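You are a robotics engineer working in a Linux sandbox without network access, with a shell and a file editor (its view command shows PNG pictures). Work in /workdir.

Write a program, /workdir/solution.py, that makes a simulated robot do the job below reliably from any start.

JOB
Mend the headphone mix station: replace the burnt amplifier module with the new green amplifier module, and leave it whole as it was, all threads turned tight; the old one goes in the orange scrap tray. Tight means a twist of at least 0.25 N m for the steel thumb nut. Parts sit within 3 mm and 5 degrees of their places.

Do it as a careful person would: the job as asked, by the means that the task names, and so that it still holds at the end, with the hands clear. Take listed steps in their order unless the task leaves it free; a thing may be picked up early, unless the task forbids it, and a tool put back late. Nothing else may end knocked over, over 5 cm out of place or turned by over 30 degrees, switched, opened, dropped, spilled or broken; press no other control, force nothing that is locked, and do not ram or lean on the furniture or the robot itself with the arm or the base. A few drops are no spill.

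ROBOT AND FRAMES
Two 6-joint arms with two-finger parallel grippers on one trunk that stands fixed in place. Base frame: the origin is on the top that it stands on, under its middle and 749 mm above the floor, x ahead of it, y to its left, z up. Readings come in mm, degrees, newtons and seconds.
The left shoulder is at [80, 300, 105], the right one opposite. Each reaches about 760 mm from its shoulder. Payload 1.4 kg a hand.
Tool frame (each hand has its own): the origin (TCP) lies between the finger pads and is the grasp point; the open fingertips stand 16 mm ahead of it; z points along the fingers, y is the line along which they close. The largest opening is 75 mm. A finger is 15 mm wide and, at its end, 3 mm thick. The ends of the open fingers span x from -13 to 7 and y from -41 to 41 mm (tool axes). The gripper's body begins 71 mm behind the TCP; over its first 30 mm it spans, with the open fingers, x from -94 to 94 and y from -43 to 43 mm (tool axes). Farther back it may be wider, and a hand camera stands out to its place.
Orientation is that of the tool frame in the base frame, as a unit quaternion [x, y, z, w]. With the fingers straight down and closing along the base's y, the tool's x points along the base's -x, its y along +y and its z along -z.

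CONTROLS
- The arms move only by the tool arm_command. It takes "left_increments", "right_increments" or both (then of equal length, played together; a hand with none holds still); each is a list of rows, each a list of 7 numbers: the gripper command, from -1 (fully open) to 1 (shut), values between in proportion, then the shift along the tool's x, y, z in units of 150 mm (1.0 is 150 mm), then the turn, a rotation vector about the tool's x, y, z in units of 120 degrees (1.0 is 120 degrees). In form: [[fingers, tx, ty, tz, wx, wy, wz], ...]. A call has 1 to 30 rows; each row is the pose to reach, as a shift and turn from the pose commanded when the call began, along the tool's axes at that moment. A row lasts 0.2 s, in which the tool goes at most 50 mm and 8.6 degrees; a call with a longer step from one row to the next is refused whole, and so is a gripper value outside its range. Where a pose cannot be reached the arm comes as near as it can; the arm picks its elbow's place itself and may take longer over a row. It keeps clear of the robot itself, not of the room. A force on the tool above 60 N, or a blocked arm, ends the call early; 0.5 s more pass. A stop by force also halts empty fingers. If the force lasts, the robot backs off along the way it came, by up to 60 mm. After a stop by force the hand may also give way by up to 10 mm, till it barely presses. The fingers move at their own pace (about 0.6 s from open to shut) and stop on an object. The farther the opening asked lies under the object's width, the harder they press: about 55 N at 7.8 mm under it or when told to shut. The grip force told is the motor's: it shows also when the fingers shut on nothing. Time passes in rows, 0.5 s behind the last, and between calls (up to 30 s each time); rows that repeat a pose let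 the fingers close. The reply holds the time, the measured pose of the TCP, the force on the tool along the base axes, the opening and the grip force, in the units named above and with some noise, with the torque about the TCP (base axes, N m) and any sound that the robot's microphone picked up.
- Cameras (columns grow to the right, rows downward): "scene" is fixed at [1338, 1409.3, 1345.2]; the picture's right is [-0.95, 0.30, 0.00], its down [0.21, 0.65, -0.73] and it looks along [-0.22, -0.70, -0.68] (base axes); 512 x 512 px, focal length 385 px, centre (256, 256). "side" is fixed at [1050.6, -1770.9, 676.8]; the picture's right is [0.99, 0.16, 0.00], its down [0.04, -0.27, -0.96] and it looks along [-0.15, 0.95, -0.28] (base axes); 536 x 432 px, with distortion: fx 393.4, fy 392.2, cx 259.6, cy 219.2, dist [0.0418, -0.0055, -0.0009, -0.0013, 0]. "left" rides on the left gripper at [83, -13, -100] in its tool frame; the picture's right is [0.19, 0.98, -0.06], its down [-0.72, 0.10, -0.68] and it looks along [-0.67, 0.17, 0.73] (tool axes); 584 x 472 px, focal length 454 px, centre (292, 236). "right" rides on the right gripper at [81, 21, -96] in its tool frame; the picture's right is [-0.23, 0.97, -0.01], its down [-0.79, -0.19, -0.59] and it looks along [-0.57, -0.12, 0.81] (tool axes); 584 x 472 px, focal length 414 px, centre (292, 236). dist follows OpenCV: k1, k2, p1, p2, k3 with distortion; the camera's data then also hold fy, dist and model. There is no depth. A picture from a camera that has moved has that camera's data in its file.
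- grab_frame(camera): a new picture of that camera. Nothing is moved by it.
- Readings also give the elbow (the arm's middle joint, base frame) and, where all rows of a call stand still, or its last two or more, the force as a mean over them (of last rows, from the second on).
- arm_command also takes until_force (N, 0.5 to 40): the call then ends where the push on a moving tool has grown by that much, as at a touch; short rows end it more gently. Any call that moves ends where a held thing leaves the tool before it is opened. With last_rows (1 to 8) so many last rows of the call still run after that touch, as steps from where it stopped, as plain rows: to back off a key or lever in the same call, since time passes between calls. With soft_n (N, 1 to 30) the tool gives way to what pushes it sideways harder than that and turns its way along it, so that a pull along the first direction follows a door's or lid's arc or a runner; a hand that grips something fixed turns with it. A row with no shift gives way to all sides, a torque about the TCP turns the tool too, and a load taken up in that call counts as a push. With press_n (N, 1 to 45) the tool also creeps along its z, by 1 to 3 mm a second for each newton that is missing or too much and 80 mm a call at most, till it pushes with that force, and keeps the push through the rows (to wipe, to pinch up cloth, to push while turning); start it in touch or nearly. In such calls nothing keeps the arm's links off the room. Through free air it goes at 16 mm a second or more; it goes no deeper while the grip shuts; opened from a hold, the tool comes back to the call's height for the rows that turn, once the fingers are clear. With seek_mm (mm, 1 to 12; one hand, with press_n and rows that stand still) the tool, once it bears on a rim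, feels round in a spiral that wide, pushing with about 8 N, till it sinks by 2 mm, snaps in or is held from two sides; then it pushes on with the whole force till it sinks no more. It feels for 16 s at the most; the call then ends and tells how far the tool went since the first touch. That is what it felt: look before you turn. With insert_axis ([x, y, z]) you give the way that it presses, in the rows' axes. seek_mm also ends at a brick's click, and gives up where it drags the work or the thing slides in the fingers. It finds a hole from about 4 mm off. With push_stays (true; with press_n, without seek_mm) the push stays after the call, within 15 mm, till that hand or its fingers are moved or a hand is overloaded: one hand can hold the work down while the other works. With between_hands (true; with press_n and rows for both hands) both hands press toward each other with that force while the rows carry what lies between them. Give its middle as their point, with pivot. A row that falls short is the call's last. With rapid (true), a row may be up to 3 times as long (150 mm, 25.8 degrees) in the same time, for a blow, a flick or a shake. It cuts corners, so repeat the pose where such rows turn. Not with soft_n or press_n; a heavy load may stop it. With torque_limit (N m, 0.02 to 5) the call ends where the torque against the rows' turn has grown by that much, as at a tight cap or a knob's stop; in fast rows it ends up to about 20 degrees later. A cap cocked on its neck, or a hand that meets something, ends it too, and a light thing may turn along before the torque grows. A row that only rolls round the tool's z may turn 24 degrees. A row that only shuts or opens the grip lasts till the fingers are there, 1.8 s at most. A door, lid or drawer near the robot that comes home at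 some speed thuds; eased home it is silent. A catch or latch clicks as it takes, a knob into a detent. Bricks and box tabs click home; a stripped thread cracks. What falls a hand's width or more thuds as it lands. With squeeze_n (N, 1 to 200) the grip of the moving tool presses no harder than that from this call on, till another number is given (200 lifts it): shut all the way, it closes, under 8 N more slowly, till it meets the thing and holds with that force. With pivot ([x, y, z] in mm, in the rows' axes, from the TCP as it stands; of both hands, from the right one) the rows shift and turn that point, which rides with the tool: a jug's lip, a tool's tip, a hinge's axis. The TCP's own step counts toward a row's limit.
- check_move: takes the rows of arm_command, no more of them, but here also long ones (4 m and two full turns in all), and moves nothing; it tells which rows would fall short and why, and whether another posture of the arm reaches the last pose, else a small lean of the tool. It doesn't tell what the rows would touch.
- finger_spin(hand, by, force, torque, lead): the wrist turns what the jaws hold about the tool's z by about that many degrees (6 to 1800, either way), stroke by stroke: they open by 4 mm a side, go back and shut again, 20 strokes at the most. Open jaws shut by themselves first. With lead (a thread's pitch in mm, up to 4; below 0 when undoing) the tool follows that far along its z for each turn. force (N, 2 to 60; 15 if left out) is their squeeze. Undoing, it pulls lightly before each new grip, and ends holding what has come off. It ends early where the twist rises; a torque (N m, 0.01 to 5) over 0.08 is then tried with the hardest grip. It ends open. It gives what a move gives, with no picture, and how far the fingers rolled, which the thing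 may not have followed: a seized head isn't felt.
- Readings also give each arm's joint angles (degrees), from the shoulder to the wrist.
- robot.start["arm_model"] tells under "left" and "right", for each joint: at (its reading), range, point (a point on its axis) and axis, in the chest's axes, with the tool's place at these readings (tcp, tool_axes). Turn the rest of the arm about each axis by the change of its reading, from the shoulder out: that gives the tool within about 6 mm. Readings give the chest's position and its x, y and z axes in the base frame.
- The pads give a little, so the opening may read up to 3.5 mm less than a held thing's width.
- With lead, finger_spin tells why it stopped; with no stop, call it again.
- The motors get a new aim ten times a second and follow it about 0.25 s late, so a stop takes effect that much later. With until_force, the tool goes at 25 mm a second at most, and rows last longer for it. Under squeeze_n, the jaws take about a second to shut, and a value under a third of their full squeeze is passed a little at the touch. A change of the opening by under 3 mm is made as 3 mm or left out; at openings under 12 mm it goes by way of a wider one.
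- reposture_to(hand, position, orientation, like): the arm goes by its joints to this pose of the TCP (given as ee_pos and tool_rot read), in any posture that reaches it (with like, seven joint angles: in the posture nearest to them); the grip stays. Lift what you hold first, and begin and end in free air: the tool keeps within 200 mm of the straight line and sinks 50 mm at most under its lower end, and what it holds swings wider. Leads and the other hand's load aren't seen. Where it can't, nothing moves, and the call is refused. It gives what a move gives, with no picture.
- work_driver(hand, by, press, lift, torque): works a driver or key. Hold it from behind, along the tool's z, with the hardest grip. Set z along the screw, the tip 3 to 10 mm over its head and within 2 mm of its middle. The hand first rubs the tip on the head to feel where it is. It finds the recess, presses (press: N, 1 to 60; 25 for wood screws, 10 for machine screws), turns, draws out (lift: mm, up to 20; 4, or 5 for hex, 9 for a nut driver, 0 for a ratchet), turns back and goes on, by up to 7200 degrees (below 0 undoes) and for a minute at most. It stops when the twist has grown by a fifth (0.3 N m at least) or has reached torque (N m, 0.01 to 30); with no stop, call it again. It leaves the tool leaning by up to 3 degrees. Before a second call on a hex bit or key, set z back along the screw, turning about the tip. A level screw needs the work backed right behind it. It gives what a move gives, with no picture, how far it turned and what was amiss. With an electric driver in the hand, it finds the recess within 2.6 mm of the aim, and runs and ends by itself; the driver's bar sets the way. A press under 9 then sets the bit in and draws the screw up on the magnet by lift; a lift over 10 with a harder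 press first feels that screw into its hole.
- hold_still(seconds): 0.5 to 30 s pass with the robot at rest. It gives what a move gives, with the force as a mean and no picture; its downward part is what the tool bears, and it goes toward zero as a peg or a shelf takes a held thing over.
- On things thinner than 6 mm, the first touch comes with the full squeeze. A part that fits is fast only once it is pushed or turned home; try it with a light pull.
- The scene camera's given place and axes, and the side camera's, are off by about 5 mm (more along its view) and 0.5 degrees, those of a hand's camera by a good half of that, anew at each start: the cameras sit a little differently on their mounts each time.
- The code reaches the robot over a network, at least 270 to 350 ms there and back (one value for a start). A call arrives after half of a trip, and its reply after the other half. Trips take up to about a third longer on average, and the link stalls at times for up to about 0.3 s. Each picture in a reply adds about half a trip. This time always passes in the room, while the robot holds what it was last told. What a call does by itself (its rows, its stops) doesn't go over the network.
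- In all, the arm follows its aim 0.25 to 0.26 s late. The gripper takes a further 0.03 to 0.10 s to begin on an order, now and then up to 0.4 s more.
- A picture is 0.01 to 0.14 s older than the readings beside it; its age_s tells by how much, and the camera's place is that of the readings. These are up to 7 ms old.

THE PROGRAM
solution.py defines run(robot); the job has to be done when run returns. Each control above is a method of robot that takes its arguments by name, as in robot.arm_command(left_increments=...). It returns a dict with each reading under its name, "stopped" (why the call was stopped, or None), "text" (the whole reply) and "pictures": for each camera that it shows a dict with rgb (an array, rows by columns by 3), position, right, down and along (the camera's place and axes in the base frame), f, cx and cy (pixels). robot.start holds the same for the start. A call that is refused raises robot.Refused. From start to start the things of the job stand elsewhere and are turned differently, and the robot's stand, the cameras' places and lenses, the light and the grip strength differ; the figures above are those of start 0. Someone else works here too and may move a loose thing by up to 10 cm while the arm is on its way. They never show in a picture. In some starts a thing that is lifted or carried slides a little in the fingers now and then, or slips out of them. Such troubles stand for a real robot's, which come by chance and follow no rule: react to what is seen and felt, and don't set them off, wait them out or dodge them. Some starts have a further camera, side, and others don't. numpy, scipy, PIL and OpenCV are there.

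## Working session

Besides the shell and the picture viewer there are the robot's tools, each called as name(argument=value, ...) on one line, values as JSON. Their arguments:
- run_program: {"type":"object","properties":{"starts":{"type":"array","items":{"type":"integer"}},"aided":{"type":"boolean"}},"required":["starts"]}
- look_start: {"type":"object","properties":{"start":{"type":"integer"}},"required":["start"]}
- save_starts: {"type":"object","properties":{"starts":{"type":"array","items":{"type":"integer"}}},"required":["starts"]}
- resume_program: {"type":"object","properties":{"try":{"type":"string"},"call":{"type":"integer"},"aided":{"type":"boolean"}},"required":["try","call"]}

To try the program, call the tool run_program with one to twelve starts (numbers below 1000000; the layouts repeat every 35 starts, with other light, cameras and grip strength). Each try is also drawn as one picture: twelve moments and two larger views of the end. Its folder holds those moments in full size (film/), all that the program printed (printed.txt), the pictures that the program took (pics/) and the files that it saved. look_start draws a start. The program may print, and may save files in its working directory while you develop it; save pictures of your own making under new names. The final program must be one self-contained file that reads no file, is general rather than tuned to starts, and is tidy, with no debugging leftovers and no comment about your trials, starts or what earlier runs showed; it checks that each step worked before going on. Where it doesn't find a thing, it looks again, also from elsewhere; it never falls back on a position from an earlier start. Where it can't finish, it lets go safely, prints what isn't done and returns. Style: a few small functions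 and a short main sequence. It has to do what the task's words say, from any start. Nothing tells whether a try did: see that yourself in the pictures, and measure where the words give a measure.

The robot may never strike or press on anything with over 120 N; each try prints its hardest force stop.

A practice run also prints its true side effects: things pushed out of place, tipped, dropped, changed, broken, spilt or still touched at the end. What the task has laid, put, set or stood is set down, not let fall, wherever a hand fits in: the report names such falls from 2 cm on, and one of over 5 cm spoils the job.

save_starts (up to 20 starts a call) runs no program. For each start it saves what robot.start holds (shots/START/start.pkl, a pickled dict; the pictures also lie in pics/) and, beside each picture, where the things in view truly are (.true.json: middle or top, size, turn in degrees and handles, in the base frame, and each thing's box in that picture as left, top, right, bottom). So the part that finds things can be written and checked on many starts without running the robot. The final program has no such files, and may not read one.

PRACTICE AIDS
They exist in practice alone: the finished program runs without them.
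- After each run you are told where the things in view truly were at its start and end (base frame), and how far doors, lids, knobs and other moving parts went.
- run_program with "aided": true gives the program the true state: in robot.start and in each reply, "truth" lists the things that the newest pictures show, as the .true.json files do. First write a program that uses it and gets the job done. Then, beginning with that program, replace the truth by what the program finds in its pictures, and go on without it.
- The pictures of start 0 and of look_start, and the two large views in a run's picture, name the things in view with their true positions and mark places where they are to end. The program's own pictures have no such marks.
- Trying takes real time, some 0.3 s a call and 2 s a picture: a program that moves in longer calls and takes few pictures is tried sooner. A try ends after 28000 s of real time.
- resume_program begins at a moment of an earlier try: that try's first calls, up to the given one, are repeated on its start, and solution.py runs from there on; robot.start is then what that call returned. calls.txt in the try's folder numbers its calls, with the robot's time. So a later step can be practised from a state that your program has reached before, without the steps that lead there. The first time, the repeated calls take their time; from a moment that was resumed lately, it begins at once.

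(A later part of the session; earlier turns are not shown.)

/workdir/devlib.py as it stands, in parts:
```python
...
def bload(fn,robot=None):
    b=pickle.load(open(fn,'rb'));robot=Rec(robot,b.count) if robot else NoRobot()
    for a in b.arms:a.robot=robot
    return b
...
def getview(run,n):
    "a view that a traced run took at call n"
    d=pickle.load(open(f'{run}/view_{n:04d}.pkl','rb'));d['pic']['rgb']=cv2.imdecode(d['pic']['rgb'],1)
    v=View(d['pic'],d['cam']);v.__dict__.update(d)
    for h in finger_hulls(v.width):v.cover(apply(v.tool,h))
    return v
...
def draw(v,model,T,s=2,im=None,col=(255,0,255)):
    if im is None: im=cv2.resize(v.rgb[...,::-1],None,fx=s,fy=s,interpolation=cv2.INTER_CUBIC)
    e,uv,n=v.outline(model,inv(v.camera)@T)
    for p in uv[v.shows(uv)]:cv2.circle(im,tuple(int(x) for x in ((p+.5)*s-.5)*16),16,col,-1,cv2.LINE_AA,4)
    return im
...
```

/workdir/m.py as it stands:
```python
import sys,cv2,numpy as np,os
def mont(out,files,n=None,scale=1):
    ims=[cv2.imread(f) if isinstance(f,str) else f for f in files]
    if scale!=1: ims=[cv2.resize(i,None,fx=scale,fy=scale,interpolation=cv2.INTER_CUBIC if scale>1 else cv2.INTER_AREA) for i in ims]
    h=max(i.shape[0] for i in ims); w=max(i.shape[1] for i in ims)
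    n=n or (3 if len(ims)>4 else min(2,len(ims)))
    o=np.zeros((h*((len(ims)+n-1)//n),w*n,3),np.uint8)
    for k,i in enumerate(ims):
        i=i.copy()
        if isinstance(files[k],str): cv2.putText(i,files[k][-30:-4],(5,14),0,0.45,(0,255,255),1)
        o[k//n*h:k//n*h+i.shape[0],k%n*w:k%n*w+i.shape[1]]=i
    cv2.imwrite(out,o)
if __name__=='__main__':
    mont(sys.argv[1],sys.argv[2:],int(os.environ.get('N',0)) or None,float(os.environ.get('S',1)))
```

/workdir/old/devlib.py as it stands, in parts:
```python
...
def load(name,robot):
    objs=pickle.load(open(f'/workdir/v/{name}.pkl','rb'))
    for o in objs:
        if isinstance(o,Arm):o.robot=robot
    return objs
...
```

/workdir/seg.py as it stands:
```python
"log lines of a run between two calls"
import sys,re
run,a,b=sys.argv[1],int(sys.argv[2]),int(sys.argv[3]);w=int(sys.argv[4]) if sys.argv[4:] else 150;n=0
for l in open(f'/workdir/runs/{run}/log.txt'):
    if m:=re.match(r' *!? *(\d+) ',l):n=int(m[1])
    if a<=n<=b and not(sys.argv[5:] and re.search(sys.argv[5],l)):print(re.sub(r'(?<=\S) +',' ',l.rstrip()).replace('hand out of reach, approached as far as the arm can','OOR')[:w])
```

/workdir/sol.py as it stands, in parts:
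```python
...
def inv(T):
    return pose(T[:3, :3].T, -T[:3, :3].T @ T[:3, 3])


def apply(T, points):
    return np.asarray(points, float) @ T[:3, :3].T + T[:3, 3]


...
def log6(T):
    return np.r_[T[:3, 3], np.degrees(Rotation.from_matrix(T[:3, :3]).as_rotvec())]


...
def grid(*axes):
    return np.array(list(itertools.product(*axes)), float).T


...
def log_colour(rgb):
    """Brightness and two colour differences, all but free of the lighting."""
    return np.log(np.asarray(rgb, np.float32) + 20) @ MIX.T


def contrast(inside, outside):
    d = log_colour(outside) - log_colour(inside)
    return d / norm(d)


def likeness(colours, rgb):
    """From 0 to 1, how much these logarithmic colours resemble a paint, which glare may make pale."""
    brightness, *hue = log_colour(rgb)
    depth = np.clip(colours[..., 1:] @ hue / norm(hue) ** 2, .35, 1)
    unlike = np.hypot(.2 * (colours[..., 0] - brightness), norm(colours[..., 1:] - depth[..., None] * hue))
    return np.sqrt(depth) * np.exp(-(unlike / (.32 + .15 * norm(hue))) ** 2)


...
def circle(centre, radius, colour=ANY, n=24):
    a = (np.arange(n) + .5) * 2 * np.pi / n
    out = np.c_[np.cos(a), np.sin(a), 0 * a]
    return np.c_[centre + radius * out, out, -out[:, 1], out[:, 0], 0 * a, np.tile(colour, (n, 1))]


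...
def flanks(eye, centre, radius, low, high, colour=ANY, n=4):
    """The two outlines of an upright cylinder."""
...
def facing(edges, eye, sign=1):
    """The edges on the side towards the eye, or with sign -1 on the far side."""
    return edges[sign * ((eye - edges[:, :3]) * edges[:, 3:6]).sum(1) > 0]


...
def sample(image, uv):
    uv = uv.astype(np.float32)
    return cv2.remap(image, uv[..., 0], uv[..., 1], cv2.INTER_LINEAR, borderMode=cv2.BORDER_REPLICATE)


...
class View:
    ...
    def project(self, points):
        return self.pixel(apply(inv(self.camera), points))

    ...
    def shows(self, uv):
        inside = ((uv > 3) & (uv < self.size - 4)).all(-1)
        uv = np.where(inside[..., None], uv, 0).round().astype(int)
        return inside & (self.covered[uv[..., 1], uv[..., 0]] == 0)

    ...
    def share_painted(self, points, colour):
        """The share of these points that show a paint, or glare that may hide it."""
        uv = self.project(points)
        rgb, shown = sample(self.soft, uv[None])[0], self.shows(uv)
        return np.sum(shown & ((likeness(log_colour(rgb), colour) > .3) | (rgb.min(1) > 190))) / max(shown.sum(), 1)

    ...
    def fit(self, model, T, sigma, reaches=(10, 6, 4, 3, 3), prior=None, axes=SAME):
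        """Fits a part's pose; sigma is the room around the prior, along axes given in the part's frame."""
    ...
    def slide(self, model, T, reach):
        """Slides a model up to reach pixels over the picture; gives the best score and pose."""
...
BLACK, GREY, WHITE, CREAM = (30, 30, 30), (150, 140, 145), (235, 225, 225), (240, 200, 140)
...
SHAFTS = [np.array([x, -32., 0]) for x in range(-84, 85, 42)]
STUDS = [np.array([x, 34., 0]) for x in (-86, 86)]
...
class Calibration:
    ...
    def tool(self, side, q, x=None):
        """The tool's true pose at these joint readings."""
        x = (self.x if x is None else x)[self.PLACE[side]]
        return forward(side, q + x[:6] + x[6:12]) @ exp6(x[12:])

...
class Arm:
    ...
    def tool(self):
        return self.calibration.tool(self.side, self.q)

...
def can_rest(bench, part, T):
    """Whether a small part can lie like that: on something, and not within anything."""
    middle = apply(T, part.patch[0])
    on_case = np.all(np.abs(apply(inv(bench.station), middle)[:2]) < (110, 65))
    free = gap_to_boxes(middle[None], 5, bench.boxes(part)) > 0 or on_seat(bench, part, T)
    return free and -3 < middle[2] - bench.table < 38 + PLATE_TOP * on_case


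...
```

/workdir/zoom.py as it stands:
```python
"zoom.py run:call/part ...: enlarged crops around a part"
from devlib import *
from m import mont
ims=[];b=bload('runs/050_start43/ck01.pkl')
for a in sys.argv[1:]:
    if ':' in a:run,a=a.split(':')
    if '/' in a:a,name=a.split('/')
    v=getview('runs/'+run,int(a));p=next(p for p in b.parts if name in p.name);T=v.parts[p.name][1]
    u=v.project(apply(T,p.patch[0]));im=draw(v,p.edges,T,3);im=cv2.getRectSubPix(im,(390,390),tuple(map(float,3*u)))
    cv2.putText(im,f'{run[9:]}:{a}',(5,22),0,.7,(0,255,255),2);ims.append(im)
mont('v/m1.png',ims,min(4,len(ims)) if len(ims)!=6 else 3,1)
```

```bash
cd /workdir && cat > x.py <<'E'
from devlib import *
from m import mont
import re
D=pickle.load(open('sights.pkl','rb'));b=bload('runs/050_start43/ck01.pkl');rows=[]
def pins(eye):
    e=[]
    for at in SHAFTS:e+=[facing(circle(at+(0,0,15.4),2.2,n=10),eye,-1),flanks(eye,at,3,4,13,n=4)]
    for at in STUDS:e+=[facing(circle(at+(0,0,6.9),2.1,n=10),eye,-1)]
    return np.vstack(e)
ims=[]
for run,n in (('050_start43',512),('050_start79',512),('050_start131',508),('050_start154',524)):
    s=min([s for s in D['runs/'+run] if s['top']=='faceplate'],key=lambda s:abs(s['n']-n));v=getview('runs/'+run,s['n']);S=v.tool@s['O'];im=draw(v,pins,S,5);k=0
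    for at in SHAFTS[::2]+STUDS+SHAFTS[1::2]:
        u=v.project(apply(S,at+(0,0,5)))
        if v.shows(u) and k<3:ims.append(cv2.getRectSubPix(im,(300,300),tuple(map(float,5*u))));k+=1
mont('v/m1.png',ims,4,1)
E
OMP_NUM_THREADS=1 python x.py
```

```text
(no output)
```

View /workdir/v/m1.png

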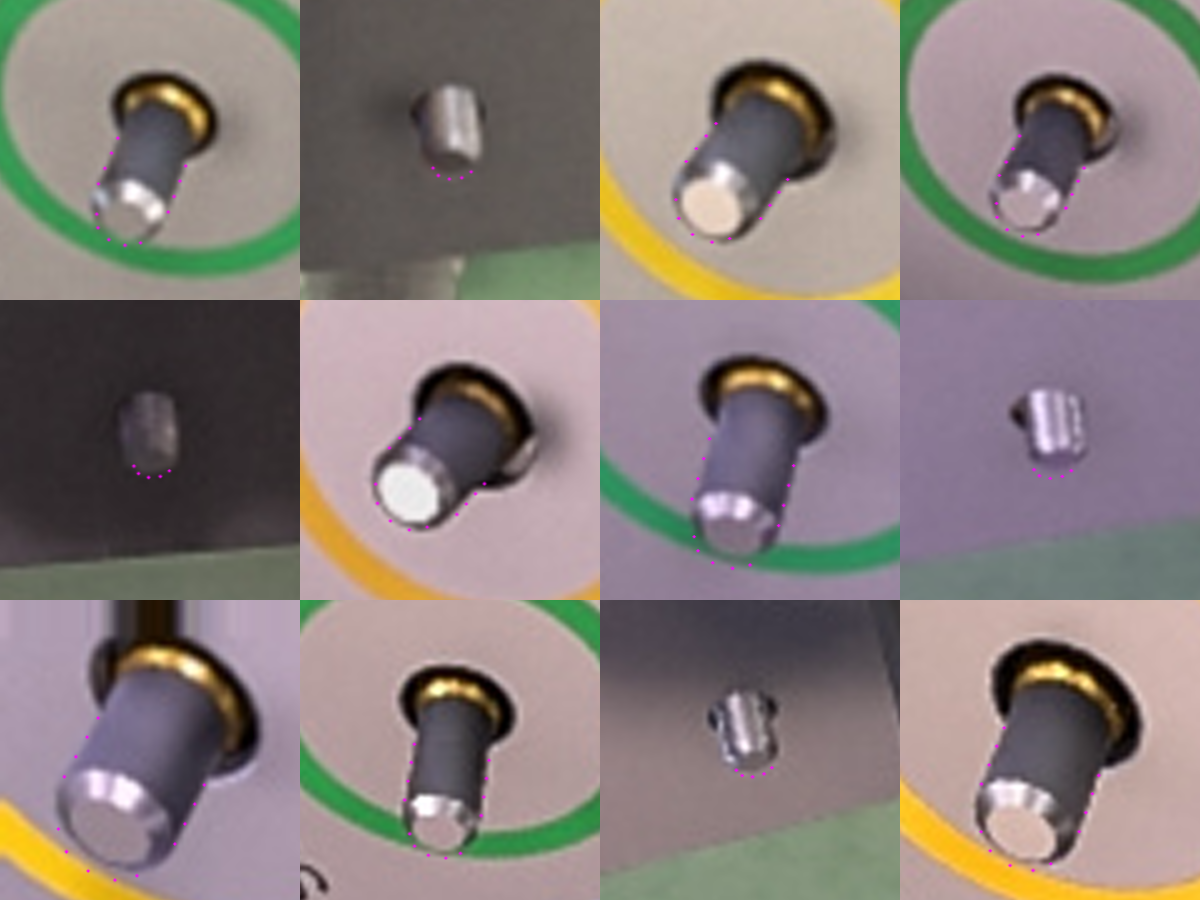

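```bash
cd /workdir && cat > x.py <<'E'
from devlib import *
from m import mont
import re
D=pickle.load(open('sights.pkl','rb'));b=bload('runs/050_start43/ck01.pkl');rows=[]
def pins(eye):
    dark=contrast(BLACK,GREY)
    return np.vstack([e for at in SHAFTS for e in (facing(circle(at+(0,0,14),3,n=12),eye,-1),flanks(eye,at,3,7,14,dark))])
for run,L in D.items():
    A={0:[],1:[]}
    for s in L:
        if s['top']!='faceplate' or s['n']<280:continue
        d=pickle.load(open(f"{run}/view_{s['n']:04d}.pkl",'rb'))
        if any(d['parts'][k.name][0] for k in b.knobs):continue
        v=getview(run,s['n']);S=v.tool@s['O'];m=v.fit(pins,S,[1,1,.01,.01,.01,.7],(6,4,3,3))
        if m.count>20:A[int(v.parts['new module'][0])].append(np.r_[log6(inv(S)@m.T)[[0,1,5]],m.share,m.count])
    print(run,*[f'\n  {len(a)} {np.mean(a,0)} sd {np.std(a,0)[:3]} max {abs(a-np.median(a,0)).max(0)[:3]}' for a in A.values() if a])
E
OMP_NUM_THREADS=1 python x.py
```

```text
runs/045_start2
runs/045_start26
runs/045_start3
runs/045_start9
runs/047_start61 
  8 [-0.17 -0.07  0.    0.78 32.75] sd [0.26 0.19 0.16] max [0.72 0.42 0.37] 
  23 [ 0.36  0.44  0.23  0.75 28.52] sd [0.63 0.48 0.17] max [1.36 0.85 0.42]
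runs/047_start71 
  6 [-0.31 -0.02 -0.12  0.79 27.67] sd [0.23 0.51 0.1 ] max [0.4  1.3  0.17] 
  21 [-0.27 -0.37  0.15  0.81 32.9 ] sd [0.3  0.28 0.2 ] max [1.08 0.61 0.39]
runs/047_start84 
  32 [-0.1   0.68 -0.07  0.96 25.41] sd [0.14 0.27 0.1 ] max [0.72 1.01 0.49] 
  7 [ 0.68  0.38  0.17  0.76 46.14] sd [0.13 0.41 0.31] max [0.27 1.06 0.77]
runs/047_start9 
  9 [-0.03  0.16 -0.04  0.82 23.67] sd [0.21 0.22 0.14] max [0.39 0.47 0.31] 
  3 [-0.74 -0.06  0.22  0.82 42.  ] sd [0.13 0.18 0.09] max [0.21 0.37 0.13]
runs/049_start119 
  14 [-0.09  0.22  0.02  0.83 25.5 ] sd [0.15 0.17 0.13] max [0.33 0.43 0.24] 
  20 [-0.71  0.23 -0.18  0.76 26.25] sd [0.27 0.3  0.21] max [0.83 0.67 0.8 ]
runs/049_start44 
  9 [-0.16  0.32 -0.17  0.71 29.67] sd [0.2  0.37 0.1 ] max [0.47 0.98 0.18] 
  19 [-0.01 -0.52 -0.11  0.7  34.37] sd [0.4  0.23 0.15] max [1.3  0.59 0.37]
runs/049_start48 
  8 [ 0.23  0.32  0.05  0.75 28.62] sd [0.31 0.39 0.34] max [0.5  0.95 0.64] 
  5 [-0.12  0.11  0.2   0.71 33.  ] sd [0.32 0.21 0.23] max [0.67 0.39 0.49]
runs/049_start96 
  16 [ 0.32  0.59  0.35  0.75 36.38] sd [0.55 0.53 0.2 ] max [1.17 0.8  0.52]
runs/050_start131 
  16 [-0.06  0.56  0.18  0.7  31.56] sd [0.19 0.35 0.16] max [0.68 0.81 0.3 ] 
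  4 [-0.91  0.24 -0.02  0.72 31.5 ] sd [0.43 0.38 0.11] max [0.71 0.6  0.18]
runs/050_start154 
  18 [ 0.64  0.32  0.29  0.78 26.67] sd [0.86 0.25 0.31] max [1.79 0.54 0.65] 
  30 [-0.03 -0.    0.51  0.88 25.53] sd [0.13 0.27 0.09] max [0.5  1.3  0.23]
runs/050_start43 
  11 [ 0.09  0.38  0.09  0.78 26.45] sd [0.13 0.31 0.18] max [0.39 0.55 0.42]
runs/050_start79 
  12 [-0.27  0.18 -0.16  0.79 22.33] sd [0.17 0.16 0.23] max [0.44 0.45 0.57] 
  45 [-0.66 -0.52  0.04  0.73 25.09] sd [0.15 0.28 0.18] max [0.34 0.67 0.48]
```

```bash
cd /workdir && python seg.py 050_start131 780 955 170 'sight|track|locate|trim|check_hand| 23 = ' | cut -c1-150 | awk '{$1=$1};1' | sed 's/right thumb nut//' | head -60; python seg.py 050_start154 810 1025 170 'sight|track|locate|trim|check_hand| 23 = ' | cut -c1-150 | awk '{$1=$1};1' | sed 's/right thumb nut//' | awk 'NR<24 || NR%5==0'
```

```text
784 pick_up  = left
784 fetch  = left
784 plan_turning  left -0.02 = left -0.02 355 415
795 touch_down left 0 = (400.8 29.7 44.4 y23.2 t0.0) F[-5.6 3.3 -0.7] w24.4 seat[-0.34 0.67 5.04 0.18 0.27 0.04]
796 stroke left  415 355 10 = F[-4.4 2.9 -1.5] w24.4 seat[ -1.43 -0.24 5.44 -0.23 0.11 -58.9 ] j6 1.40
797 push left -4 [-35.23 44.78 54.36 76.96 0.51 -52.41] = F[-6.4 3.1 -9.6] w24.4 seat[ -0.08 2.3 7.54 0.08 0.41 -58.53]
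798 push left 0 [-35.23 44.78 54.36 76.96 0.51 -52.41] = F[ 5.7 -3.7 3.7] w24.4 seat[ -0.85 0.27 6.29 0.03 0.16 -58.79]
798 start_thread  = left 355 415
802 stroke left  415 355 14 = F[-5.4 2.8 0. ] w25.0 seat[ -2.74 0.74 6.95 -0.22 0.8 -59.53] j6 0.64
805 stroke left  415 355 14 = F[-1.6 0.2 0.6] w23.7 seat[ -1.84 0.36 4.61 -0.24 0.75 -59.21] j6 0.96
808 stroke left  415 355 14 = F[-3.7 2.6 0.2] w24.7 seat[ -1.71 0.44 5.29 -0.1 0.42 -59.68] j6 0.60
811 stroke left  415 355 14 = F[-9.5 6.3 0.2] w25.0 seat[ -2.96 1.08 3.75 0.14 0.92 -59.86] j6 0.50
815 stroke left  415 355 14 = F[-9.5 5.9 0.4] w23.7 seat[ -2.35 0.5 3.58 -0.14 0.86 -59.47] j6 0.72
818 stroke left  415 355 14 = F[ 1.2 -1.2 -0.1] w24.4 seat[ -2.05 -0.05 5.72 -0.23 0.68 -59.59] j6 0.70
822 stroke left  415 355 14 = F[-2.5 1.5 0.1] w25.0 seat[ -2.41 0.48 4.43 -0.1 0.46 -59.24] j6 1.08
826 stroke left  415 355 14 = F[-1.6 1.2 0.4] w23.9 seat[ -2.26 0.4 3.86 -0.18 0.58 -59.52] j6 0.71
834 stroke left  415 355 14 = F[-3.3 2.4 0.4] w24.2 seat[ -1.01 0.62 2.25 0.1 0.45 -59.62] j6 0.61
837 stroke left  415 355 14 = F[-6.1 4.1 -0.1] w25.0 seat[ -1.54 1.53 2.85 0.12 0.61 -59.31] j6 0.85
840 stroke left  415 355 14 = F[-3.1 1.2 0. ] w23.9 seat[ -2.17 0.98 3.6 0.18 0.43 -59.4 ] j6 0.86
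844 stroke left  415 355 14 = F[-9.3 6.4 0. ] w24.2 seat[ -2.68 1.71 3.88 0.06 0.67 -59.53] j6 0.76
847 stroke left  415 355 14 = F[-10.2 5.6 -0.1] w25.0 seat[ -2.03 1.96 2.7 0.02 0.78 -59.79] j6 0.34
853 stroke left  415 355 14 = F[-4.8 4.9 -0.2] w24.2 seat[ -2.07 0.85 4.53 -0.15 0.07 -59.35] j6 0.86
856 stroke left  415 355 14 = F[-8.9 5.9 0.3] w23.9 seat[ -1.16 1.37 2.29 0.02 0.63 -59.73] j6 0.39
859 stroke left  415 355 14 = F[-8.6 7.1 0.5] w25.0 seat[ -1.7 1.03 1.99 0.3 0.47 -59.63] j6 0.73
862 stroke left  415 355 14 = F[-6.1 4.2 -0.4] w24.2 seat[ -0.17 0.45 1.21 0. 0.1 -59.46] j6 0.72
865 stroke left  415 355 14 = F[-5.1 3.2 -0.3] w23.9 seat[ -1.58 0.85 2.01 -0.16 0.34 -59.49] j6 0.77
868 stroke left  415 355 14 = F[-4.8 2.4 -0.7] w25.0 seat[ -1.77 0.88 1.58 -0.04 0.23 -59.16] j6 1.15
871 stroke left  415 355 14 = F[-4.8 4. 0.2] w24.7 seat[ -1.39 1.57 1.55 0.17 0.47 -59.5 ] j6 0.67
877 stroke left  415 355 14 = F[-5.9 3.8 0.7] w23.4 seat[ -1.74 1.38 2.12 -0.15 0.57 -59.64] j6 0.70
880 stroke left  415 355 14 = F[-4.9 4.5 0.4] w24.7 seat[ -0.2 1.77 0.12 0.29 0.46 -59.63] j6 0.72
884 stroke left  415 355 14 = F[-6.4 4.3 -0.2] w25.0 seat[ -2.4 1.45 2.51 -0.36 0.57 -59.69] j6 0.66
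888 stroke left  415 355 14 = F[-10.3 7.2 0.3] w23.7 seat[ -1.21 1.83 0.19 0.06 0.7 -59.76] j6 0.60
891 stroke left  415 355 14 = F[-9.3 4.9 -0.4] w24.7 seat[ -0.53 1.32 1.6 -0.11 0.33 -59.78] j6 0.58
894 stroke left  415 355 14 = F[-4.2 3. -0.9] w24.7 seat[ -1.82 1.56 0.03 0.22 0.61 -59.81] j6 0.68
898 stroke left  415 355 14 = F[-4.5 4.6 -0.4] w23.4 seat[ -2.58 1.72 0.65 -0.01 0.62 -59.64] j6 0.81
905 stroke left  415 355 14 = F[-4.6 3.3 0.3] w24.7 seat[ -1.62 1.38 1.6 0.04 0.55 -59.82] j6 0.33
909 stroke left  415 355 14 = F[ 3.2 -2.7 2.5] w25.0 seat[ -1.18 1.04 3.17 -0.24 0.4 -59.4 ] j6 0.63
912 stroke left  415 355 14 = F[-9.6 6.1 0.5] w23.7 seat[ -0.96 1.47 -0.53 0.19 0.42 -59.55] j6 0.55
915 stroke left  415 355 14 = F[-1.8 1.7 0.2] w24.7 seat[ -0.79 2.04 -0.49 0.12 0.2 -59.08] j6 1.00
918 stroke left  415 355 14 = F[ 2.1 -2.5 0.4] w25.0 seat[ -0.31 2.16 -0.73 -0.07 0.56 -59.17] j6 0.60
921 stroke left  415 355 14 = F[-6.3 4.3 -0.2] w23.7 seat[ -1.54 2.1 -1.23 0.14 0.76 -59.34] j6 0.67
924 stroke left  415 355 14 = F[-7.8 5.2 0.4] w24.4 seat[ -1.76 2.64 -0.74 0.09 1. -59.61] j6 0.38
924 t1685 > let_go left
928 t1690 > tighten 
928 plan_hold  = left (-0.3 1.0 21.0 y-75.0 t174.5) (-84.3 -55.2 16.8 y-102.8 t156.7) 62.90 cpu11
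928 t1690 > take left  (-1.0 0.2 21.0 y-12.1 t174.5)
945 push right 26 [ 20.97 19. 104.64 64.43 -21.38 40.29] 0 0 15.80 = F[-1.2 0.3 26.5] w0.0 (-83.5 -58.5 11.5 y-46.4 t22.5)
946 stroke left  -12.10 -75.00 3 = F[-2.8 -1.3 0. ] w23.1 seat[ -0.9 -2.83 -0.07 -0.54 -0.34 -59.35] j6 3.61
! 951 ['stopped in row 8 (left hand): the torque grew by the amount asked; the commanded pose is now the measured one']
951 stroke left  -12.10 -75.00 3 = F[ 2.3 -1.2 1.8] w24.7 seat[-1.16 -1.44 0.27 -0.25 0.25 -1.62] j6 0.00
952 push right 0 [ 20.97 19. 104.64 64.43 -21.38 40.29] 0 0 15.80 = F[0.6 0.1 0.7] w0.0 (-86.1 -54.2 16.6 y-46.6 t23.9)
954 t1739 > let_go left
818 pick_up  = left
818 fetch  = left
818 plan_turning  left -0.23 = left -0.23 160 210
842 touch_down left 0 = (435.6 60.0 35.8 y52.7 t0.0) F[ 0.6 -1.5 1.5] w24.0 seat[-0.03 0.92 4.69 0.36 -0.47 0.34]
843 stroke left  195 160 10 = F[ 3.4 -3.7 2.9] w23.2 seat[ 0.42 0.63 5. 0.01 -0.04 -34.76] j6 0.66
844 push left -4 [-35.48 36.38 71.61 75.72 1.89 110.4 ] = F[ 6. -5. -3.2] w23.2 seat[ 0.31 0.49 5.64 -0.06 -0.18 -34.92]
845 push left 0 [-35.48 36.38 71.61 75.72 1.89 110.4 ] = F[-1.6 0.7 -0.9] w23.2 seat[ 0.76 0.45 5.02 0.02 -0.14 -34.86]
845 start_thread  = left 160 210 cpu3
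850 stroke left  210 160 14 = F[ 7.9 -4.9 2.4] w23.2 seat[ 1.36 0.15 4.51 0.25 -0.13 -49.31] j6 0.77
853 stroke left  210 160 14 = F[ 2.3 -0.9 1.1] w23.2 seat[ 1.16 -0.19 5.03 0.26 0.01 -49.21] j6 0.81
858 stroke left  210 160 14 = F[ 5.4 -4.3 2.4] w23.2 seat[ 0.62 0.49 6.32 0.07 0.24 -49.51] j6 0.61
862 stroke left  210 160 14 = F[-0.7 0.7 0.3] w23.2 seat[ 1.07 0.2 2.87 0.52 0.25 -49.04] j6 1.08
868 stroke left  210 160 14 = F[ 4.9 -5. 3. ] w23.6 seat[ 1.48 -0.38 3.55 0.28 -0.01 -49.62] j6 0.50
871 stroke left  210 160 14 = F[ 3.1 -5.5 0.9] w23.6 seat[ 0.01 0.05 4.35 0.08 0.47 -49.59] j6 0.49
875 stroke left  210 160 14 = F[ 6.4 -5.3 0.8] w23.2 seat[ 0.99 -0.28 3.03 0.04 0.26 -49.79] j6 0.25
879 stroke left  210 160 14 = F[-2.2 0.7 1.4] w23.2 seat[ 0.28 0.36 5.42 0.07 0.21 -49.39] j6 0.77
882 stroke left  210 160 14 = F[-1.2 1.3 0.1] w23.6 seat[ 1.02 0.11 3.72 0.05 0.06 -49.47] j6 0.68
885 stroke left  210 160 14 = F[-0.2 -0.1 0.6] w23.6 seat[ 0.55 0.02 4.26 0.19 0.07 -49.5 ] j6 0.71
888 stroke left  210 160 14 = F[ 3.1 -3.8 2.8] w23.6 seat[ 0.11 0.21 4.13 0.34 0.25 -49.34] j6 0.87
891 stroke left  210 160 14 = F[ 6.9 -5.7 2. ] w23.2 seat[ 0.41 -0.61 4.87 -0.04 0. -49.6 ] j6 0.59
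894 stroke left  210 160 14 = F[ 0.4 -0.2 0.8] w23.2 seat[ -0.1 0.01 3.46 -0.01 0.29 -49.35] j6 0.82
897 stroke left  210 160 14 = F[ 3.1 -2.5 0.6] w23.2 seat[ 1.44 -0.57 4.65 0.21 0.04 -49.08] j6 1.02
900 stroke left  210 160 14 = F[ 0.6 -0.5 0.3] w23.6 seat[ 0.04 -0.09 2.53 0.21 0.32 -49.11] j6 1.09
906 stroke left  210 160 14 = F[0.4 0.3 0.5] w23.2 seat[ 0.51 0.01 3.28 0.29 0.04 -49.35] j6 0.91
921 stroke left  210 160 14 = F[ 6.8 -5. 1.6] w23.2 seat[ -0.65 0.16 2.83 0.37 0.58 -49.26] j6 0.94
936 stroke left  210 160 14 = F[ 2.6 -3.2 0.1] w23.2 seat[ 0.2 -0.22 1.45 0.25 0.13 -49.33] j6 0.95
952 stroke left  210 160 14 = F[ 5.1 -5.4 3.6] w23.6 seat[ -0.02 0.2 0.68 0.16 0.51 -49.6 ] j6 0.48
968 stroke left  210 160 14 = F[ 5.4 -4.1 1.9] w23.6 seat[ 0.56 0.15 0.53 -0.01 0.11 -49.58] j6 0.57
983 stroke left  210 163.80 14 = F[ 8. -5.3 2.3] w23.2 seat[ 0.87 -0.56 0.72 0.01 0.07 -45.71] j6 0.58
1006 push right 26 [ 42.61 4.06 120.52 28.24 1.5 -50.39] 0 0 15.80 = F[ 1.7 1.5 21.4] w0.0 (-93.5 6.3 5.7 y42.3 t24.8)
! 1023 ['stopped in row 13 (left hand): the torque grew by the amount asked; the commanded pose is now the measured one']
```

```bash
cd /workdir && python seg.py 050_start154 1283 1352 150 'sight|trim|anchor' | awk '{$1=$1};1' | sed 's/white knob//' ; python seg.py 050_start79 1107 1150 150 'sight|trim|anchor' | awk '{$1=$1};1' | sed 's/red knob//' | head -30
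```

```text
1283 seat_error left blue knob = [-0.19 -1.72]
== 18 put the  back
1283 t2163 > push_home 
1283 t2163 > fetch 
1283 t2163 > pick_up 
1283 plan_pick  = left (2.3 4.0 23.0 y-120.0 t155.0)
1283 t2163 > take left  (2.3 4.0 23.0 y-120.0 t155.0)
1287 track  (296.8 -165.0 -6.1 y14.0 t0.1) = M0.88/77 (297.5 -164.9 -5.8 y14.1 t0.8)
1287 locate  = True (297.5 -164.9 -5.8 y14.1 t0.8)
1291 track  (297.5 -164.9 -5.8 y14.1 t0.8) = M0.00/0 (299.9 -164.9 -6.2 y14.1 t0.8)
1291 detect_near  (297.5 -164.9 -5.8 y14.1 t0.8) = M0.00/0 (309.7 -147.4 2.0 y0.0 t0.0)
1291 locate  = False (297.5 -164.9 -5.8 y14.1 t0.8)
1291 x take: the  is not where it was
1291 x pick_up: the  is not where it was
1291 x fetch: the  is not where it was
1291 x push_home: the  is not where it was
1291 t2174 > recover
1297 t2181 > find_station
1300 t2186 > push_home 
1300 t2186 > fetch 
1300 t2186 > pick_up 
1300 t2186 > find 
1307 track  (297.5 -164.9 -5.8 y14.1 t0.8) = M0.88/64 (295.8 -162.3 -9.3 y15.3 t2.0)
1307 detect_near  (297.5 -164.9 -5.8 y14.1 t0.8) = M0.85/64 (295.7 -162.4 -8.6 y15.3 t3.1)
1307 track  (295.8 -162.3 -9.3 y15.3 t2.0) = M0.86/63 (295.7 -162.5 -8.8 y15.0 t2.6)
1307 track  (295.7 -162.4 -8.6 y15.3 t3.1) = M0.84/63 (295.7 -162.5 -8.4 y15.1 t3.3)
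1310 track  (297.5 -164.9 -5.8 y14.1 t0.8) = M0.89/64 (298.3 -161.9 -7.7 y15.8 t0.6)
1310 detect_near  (297.5 -164.9 -5.8 y14.1 t0.8) = M0.88/63 (298.0 -162.1 -6.0 y13.9 t2.2)
1310 track  (295.8 -162.3 -9.3 y15.3 t2.0) = M0.86/63 (295.7 -162.5 -8.8 y15.0 t2.6)
1310 track  (295.8 -162.3 -9.3 y15.3 t2.0) = M0.91/67 (298.0 -162.0 -6.5 y14.8 t1.8)
1310 track  (295.7 -162.4 -8.6 y15.3 t3.1) = M0.84/63 (295.7 -162.5 -8.4 y15.1 t3.3)
1310 track  (295.7 -162.4 -8.6 y15.3 t3.1) = M0.91/67 (298.0 -162.0 -6.0 y14.5 t2.3)
1310 track  (298.3 -161.9 -7.7 y15.8 t0.6) = M0.88/64 (295.8 -162.3 -9.2 y15.0 t2.3)
1310 track  (298.3 -161.9 -7.7 y15.8 t0.6) = M0.88/63 (298.0 -162.1 -6.0 y13.6 t2.1)
1310 track  (298.0 -162.1 -6.0 y13.9 t2.2) = M0.87/65 (295.8 -162.4 -8.8 y15.2 t2.7)
1310 track  (298.0 -162.1 -6.0 y13.9 t2.2) = M0.89/64 (297.9 -162.1 -5.6 y13.3 t2.6)
1310 confirm  (297.5 -164.9 -5.8 y14.1 t0.8) = True cpu6
1310 plan_pick  = left (2.3 4.0 23.0 y-120.0 t155.0)
1310 t2210 > take left  (2.3 4.0 23.0 y-120.0 t155.0)
1318 track  (298.0 -162.0 -6.5 y14.8 t1.8) = M0.85/75 (298.0 -165.2 -5.1 y14.4 t0.7)
1318 locate  = True (298.0 -165.2 -5.1 y14.4 t0.7)
1322 track  (298.0 -165.2 -5.1 y14.4 t0.7) = M0.00/0 (300.4 -165.2 -5.5 y14.4 t0.7)
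1322 detect_near  (298.0 -165.2 -5.1 y14.4 t0.7) = M0.00/0 (310.9 -148.0 3.5 y10.0 t0.0)
1322 locate  = False (298.0 -165.2 -5.1 y14.4 t0.7)
1322 x take: the  is not where it was
1322 x pick_up: the  is not where it was
1322 x fetch: the  is not where it was
1322 x push_home: the  is not where it was
1322 t2235 > recover
1328 t2242 > find_station
1331 t2247 > push_home 
1331 t2247 > fetch 
1331 t2247 > pick_up 
1331 t2247 > find 
1338 track  (298.0 -165.2 -5.1 y14.4 t0.7) = M0.92/66 (294.9 -161.4 -9.3 y15.0 t1.1)
1338 detect_near  (298.0 -165.2 -5.1 y14.4 t0.7) = M0.92/66 (294.9 -161.5 -8.7 y14.6 t1.6)
1338 track  (294.9 -161.4 -9.3 y15.0 t1.1) = M0.92/66 (294.9 -161.5 -8.8 y14.7 t1.6)
1338 track  (294.9 -161.5 -8.7 y14.6 t1.6) = M0.92/68 (294.8 -161.5 -8.4 y14.4 t1.9)
1341 track  (298.0 -165.2 -5.1 y14.4 t0.7) = M0.88/65 (292.6 -161.7 -8.6 y14.7 t3.1)
1341 detect_near  (298.0 -165.2 -5.1 y14.4 t0.7) = M0.88/65 (292.6 -161.7 -8.2 y15.1 t3.4)
1341 track  (294.9 -161.4 -9.3 y15.0 t1.1) = M0.92/66 (294.9 -161.5 -8.8 y14.7 t1.6)
1341 track  (294.9 -161.4 -9.3 y15.0 t1.1) = M0.88/65 (292.6 -161.7 -8.6 y15.0 t3.1)
1341 track  (294.9 -161.5 -8.7 y14.6 t1.6) = M0.92/68 (294.8 -161.5 -8.4 y14.4 t1.9)
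1341 track  (294.9 -161.5 -8.7 y14.6 t1.6) = M0.88/65 (292.5 -161.7 -8.8 y14.7 t2.9)
1341 track  (292.6 -161.7 -8.6 y14.7 t3.1) = M0.92/66 (294.9 -161.4 -9.2 y15.6 t1.4)
1341 track  (292.6 -161.7 -8.6 y14.7 t3.1) = M0.89/66 (292.7 -161.7 -8.0 y15.7 t3.7)
1341 track  (292.6 -161.7 -8.2 y15.1 t3.4) = M0.90/65 (294.9 -161.3 -10.0 y16.5 t1.3)
1341 track  (292.6 -161.7 -8.2 y15.1 t3.4) = M0.89/66 (292.7 -161.7 -8.0 y15.8 t3.8)
1341 confirm  (298.0 -165.2 -5.1 y14.4 t0.7) = True cpu5
1341 plan_pick  = left (-2.3 4.0 23.0 y-60.0 t155.0)
1341 t2269 > take left  (-2.3 4.0 23.0 y-60.0 t155.0)
1347 track  (294.9 -161.4 -9.2 y15.6 t1.4) = M0.90/79 (298.0 -163.9 -5.7 y14.4 t0.4)
1347 locate  = True (298.0 -163.9 -5.7 y14.4 t0.4)
1351 track  (298.0 -163.9 -5.7 y14.4 t0.4) = M0.89/77 (300.7 -163.1 -6.2 y14.6 t0.6)
1351 locate  = True (300.7 -163.1 -6.2 y14.6 t0.6)
1107 seat_error right right thumb nut = [-1.43 0.18]
== 14 put the  back
1107 t2095 > push_home 
1107 t2095 > fetch 
1107 t2095 > pick_up 
1107 plan_pick  = right (0.0 0.0 21.5 y0.0 t180.0)
1107 t2095 > take right  (0.0 0.0 21.5 y0.0 t180.0)
1115 track  (144.9 -124.4 -5.4 y-177.4 t0.4) = M0.00/0 (161.7 -125.1 5.4 y-177.4 t0.4)
1115 detect_near  (144.9 -124.4 -5.4 y-177.4 t0.4) = M0.00/0 (186.9 -110.4 9.8 y-90.0 t93.0)
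1115 locate  = False (144.9 -124.4 -5.4 y-177.4 t0.4)
1115 x take: the  is not where it was
1115 x pick_up: the  is not where it was
1115 x fetch: the  is not where it was
1115 x push_home: the  is not where it was
1115 t2111 > recover
1118 t2116 > find_station
1121 t2120 > push_home 
1121 t2120 > fetch 
1121 t2120 > pick_up 
1121 t2120 > find 
1124 track  (144.9 -124.4 -5.4 y-177.4 t0.4) = M0.00/0 (143.9 -140.2 -7.2 y-177.4 t0.4)
1124 detect_near  (144.9 -124.4 -5.4 y-177.4 t0.4) = M0.00/0 (168.6 -135.9 7.8 y-50.0 t93.0)
1129 track  (144.9 -124.4 -5.4 y-177.4 t0.4) = M0.00/0 (165.9 -125.0 15.4 y-177.4 t0.4)
1129 detect_near  (144.9 -124.4 -5.4 y-177.4 t0.4) = M0.00/0 -
1129 confirm  (144.9 -124.4 -5.4 y-177.4 t0.4) = False cpu2
1129 t2135 > search  (144.9 -124.4 -5.4 y-177.4 t0.4)
1140 track  (144.1 -66.7 -3.8 y179.8 t0.3) = M0.77/56 (143.8 -62.4 -2.2 y-179.9 t0.3)
1140 detect_near  (144.1 -66.7 -3.8 y179.8 t0.3) = M0.77/56 (143.8 -62.5 -2.2 y-179.9 t0.3)
1140 track  (143.8 -62.4 -2.2 y-179.9 t0.3) = M0.77/56 (143.9 -62.5 -2.4 y-180.0 t0.3)
1140 track  (143.8 -62.5 -2.2 y-179.9 t0.3) = M0.77/56 (143.8 -62.4 -2.2 y-179.9 t0.3)
```

```bash
cd /workdir && python zoom.py 050_start154:1287/white 1291 1351; cat > x.py <<'E'
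from devlib import *
b=bload('runs/050_start154/ck18.pkl');k=b.knobs[4]
for n in(1287,1291,1322,1351):
    v=getview('runs/050_start154',n);T=v.parts[k.name][1];m=v.fit(k.edges,v.slide(k.edges,T,45)[1],[10,10,10,1,1,10],(8,5,4,3,3))
    middle,radius=k.patch;pts=apply(m.T, middle + grid(*[(-.45, 0, .45)] * 3).T * radius);rgb=sample(v.soft,v.project(pts)[None])[0]
    print(m.share,m.count,v.share_painted(pts,k.colour),can_rest(b,k,m.T),np.median(rgb,0),np.median(likeness(log_colour(rgb),k.colour)),log_colour(np.median(rgb,0)),log_colour(k.colour))
E
python x.py
```

```text
0.8372093023255814 72 0.5925925925925926 True [64.63 72.53 64.82] 0.3266003 [ 4.46 -0.11  0.04] [5.51 0.05 0.02]
0.8837209302325582 76 0.14814814814814814 True [52.18 62.56 51.49] 0.2344302 [ 4.32 -0.16  0.08] [5.51 0.05 0.02]
0.8977272727272727 79 0.18518518518518517 True [51.65 61.73 51.04] 0.22945154 [ 4.31 -0.16  0.07] [5.51 0.05 0.02]
0.896551724137931 78 0.8888888888888888 True [77.7  87.49 75.85] 0.35898247 [ 4.6  -0.11  0.07] [5.51 0.05 0.02]
```

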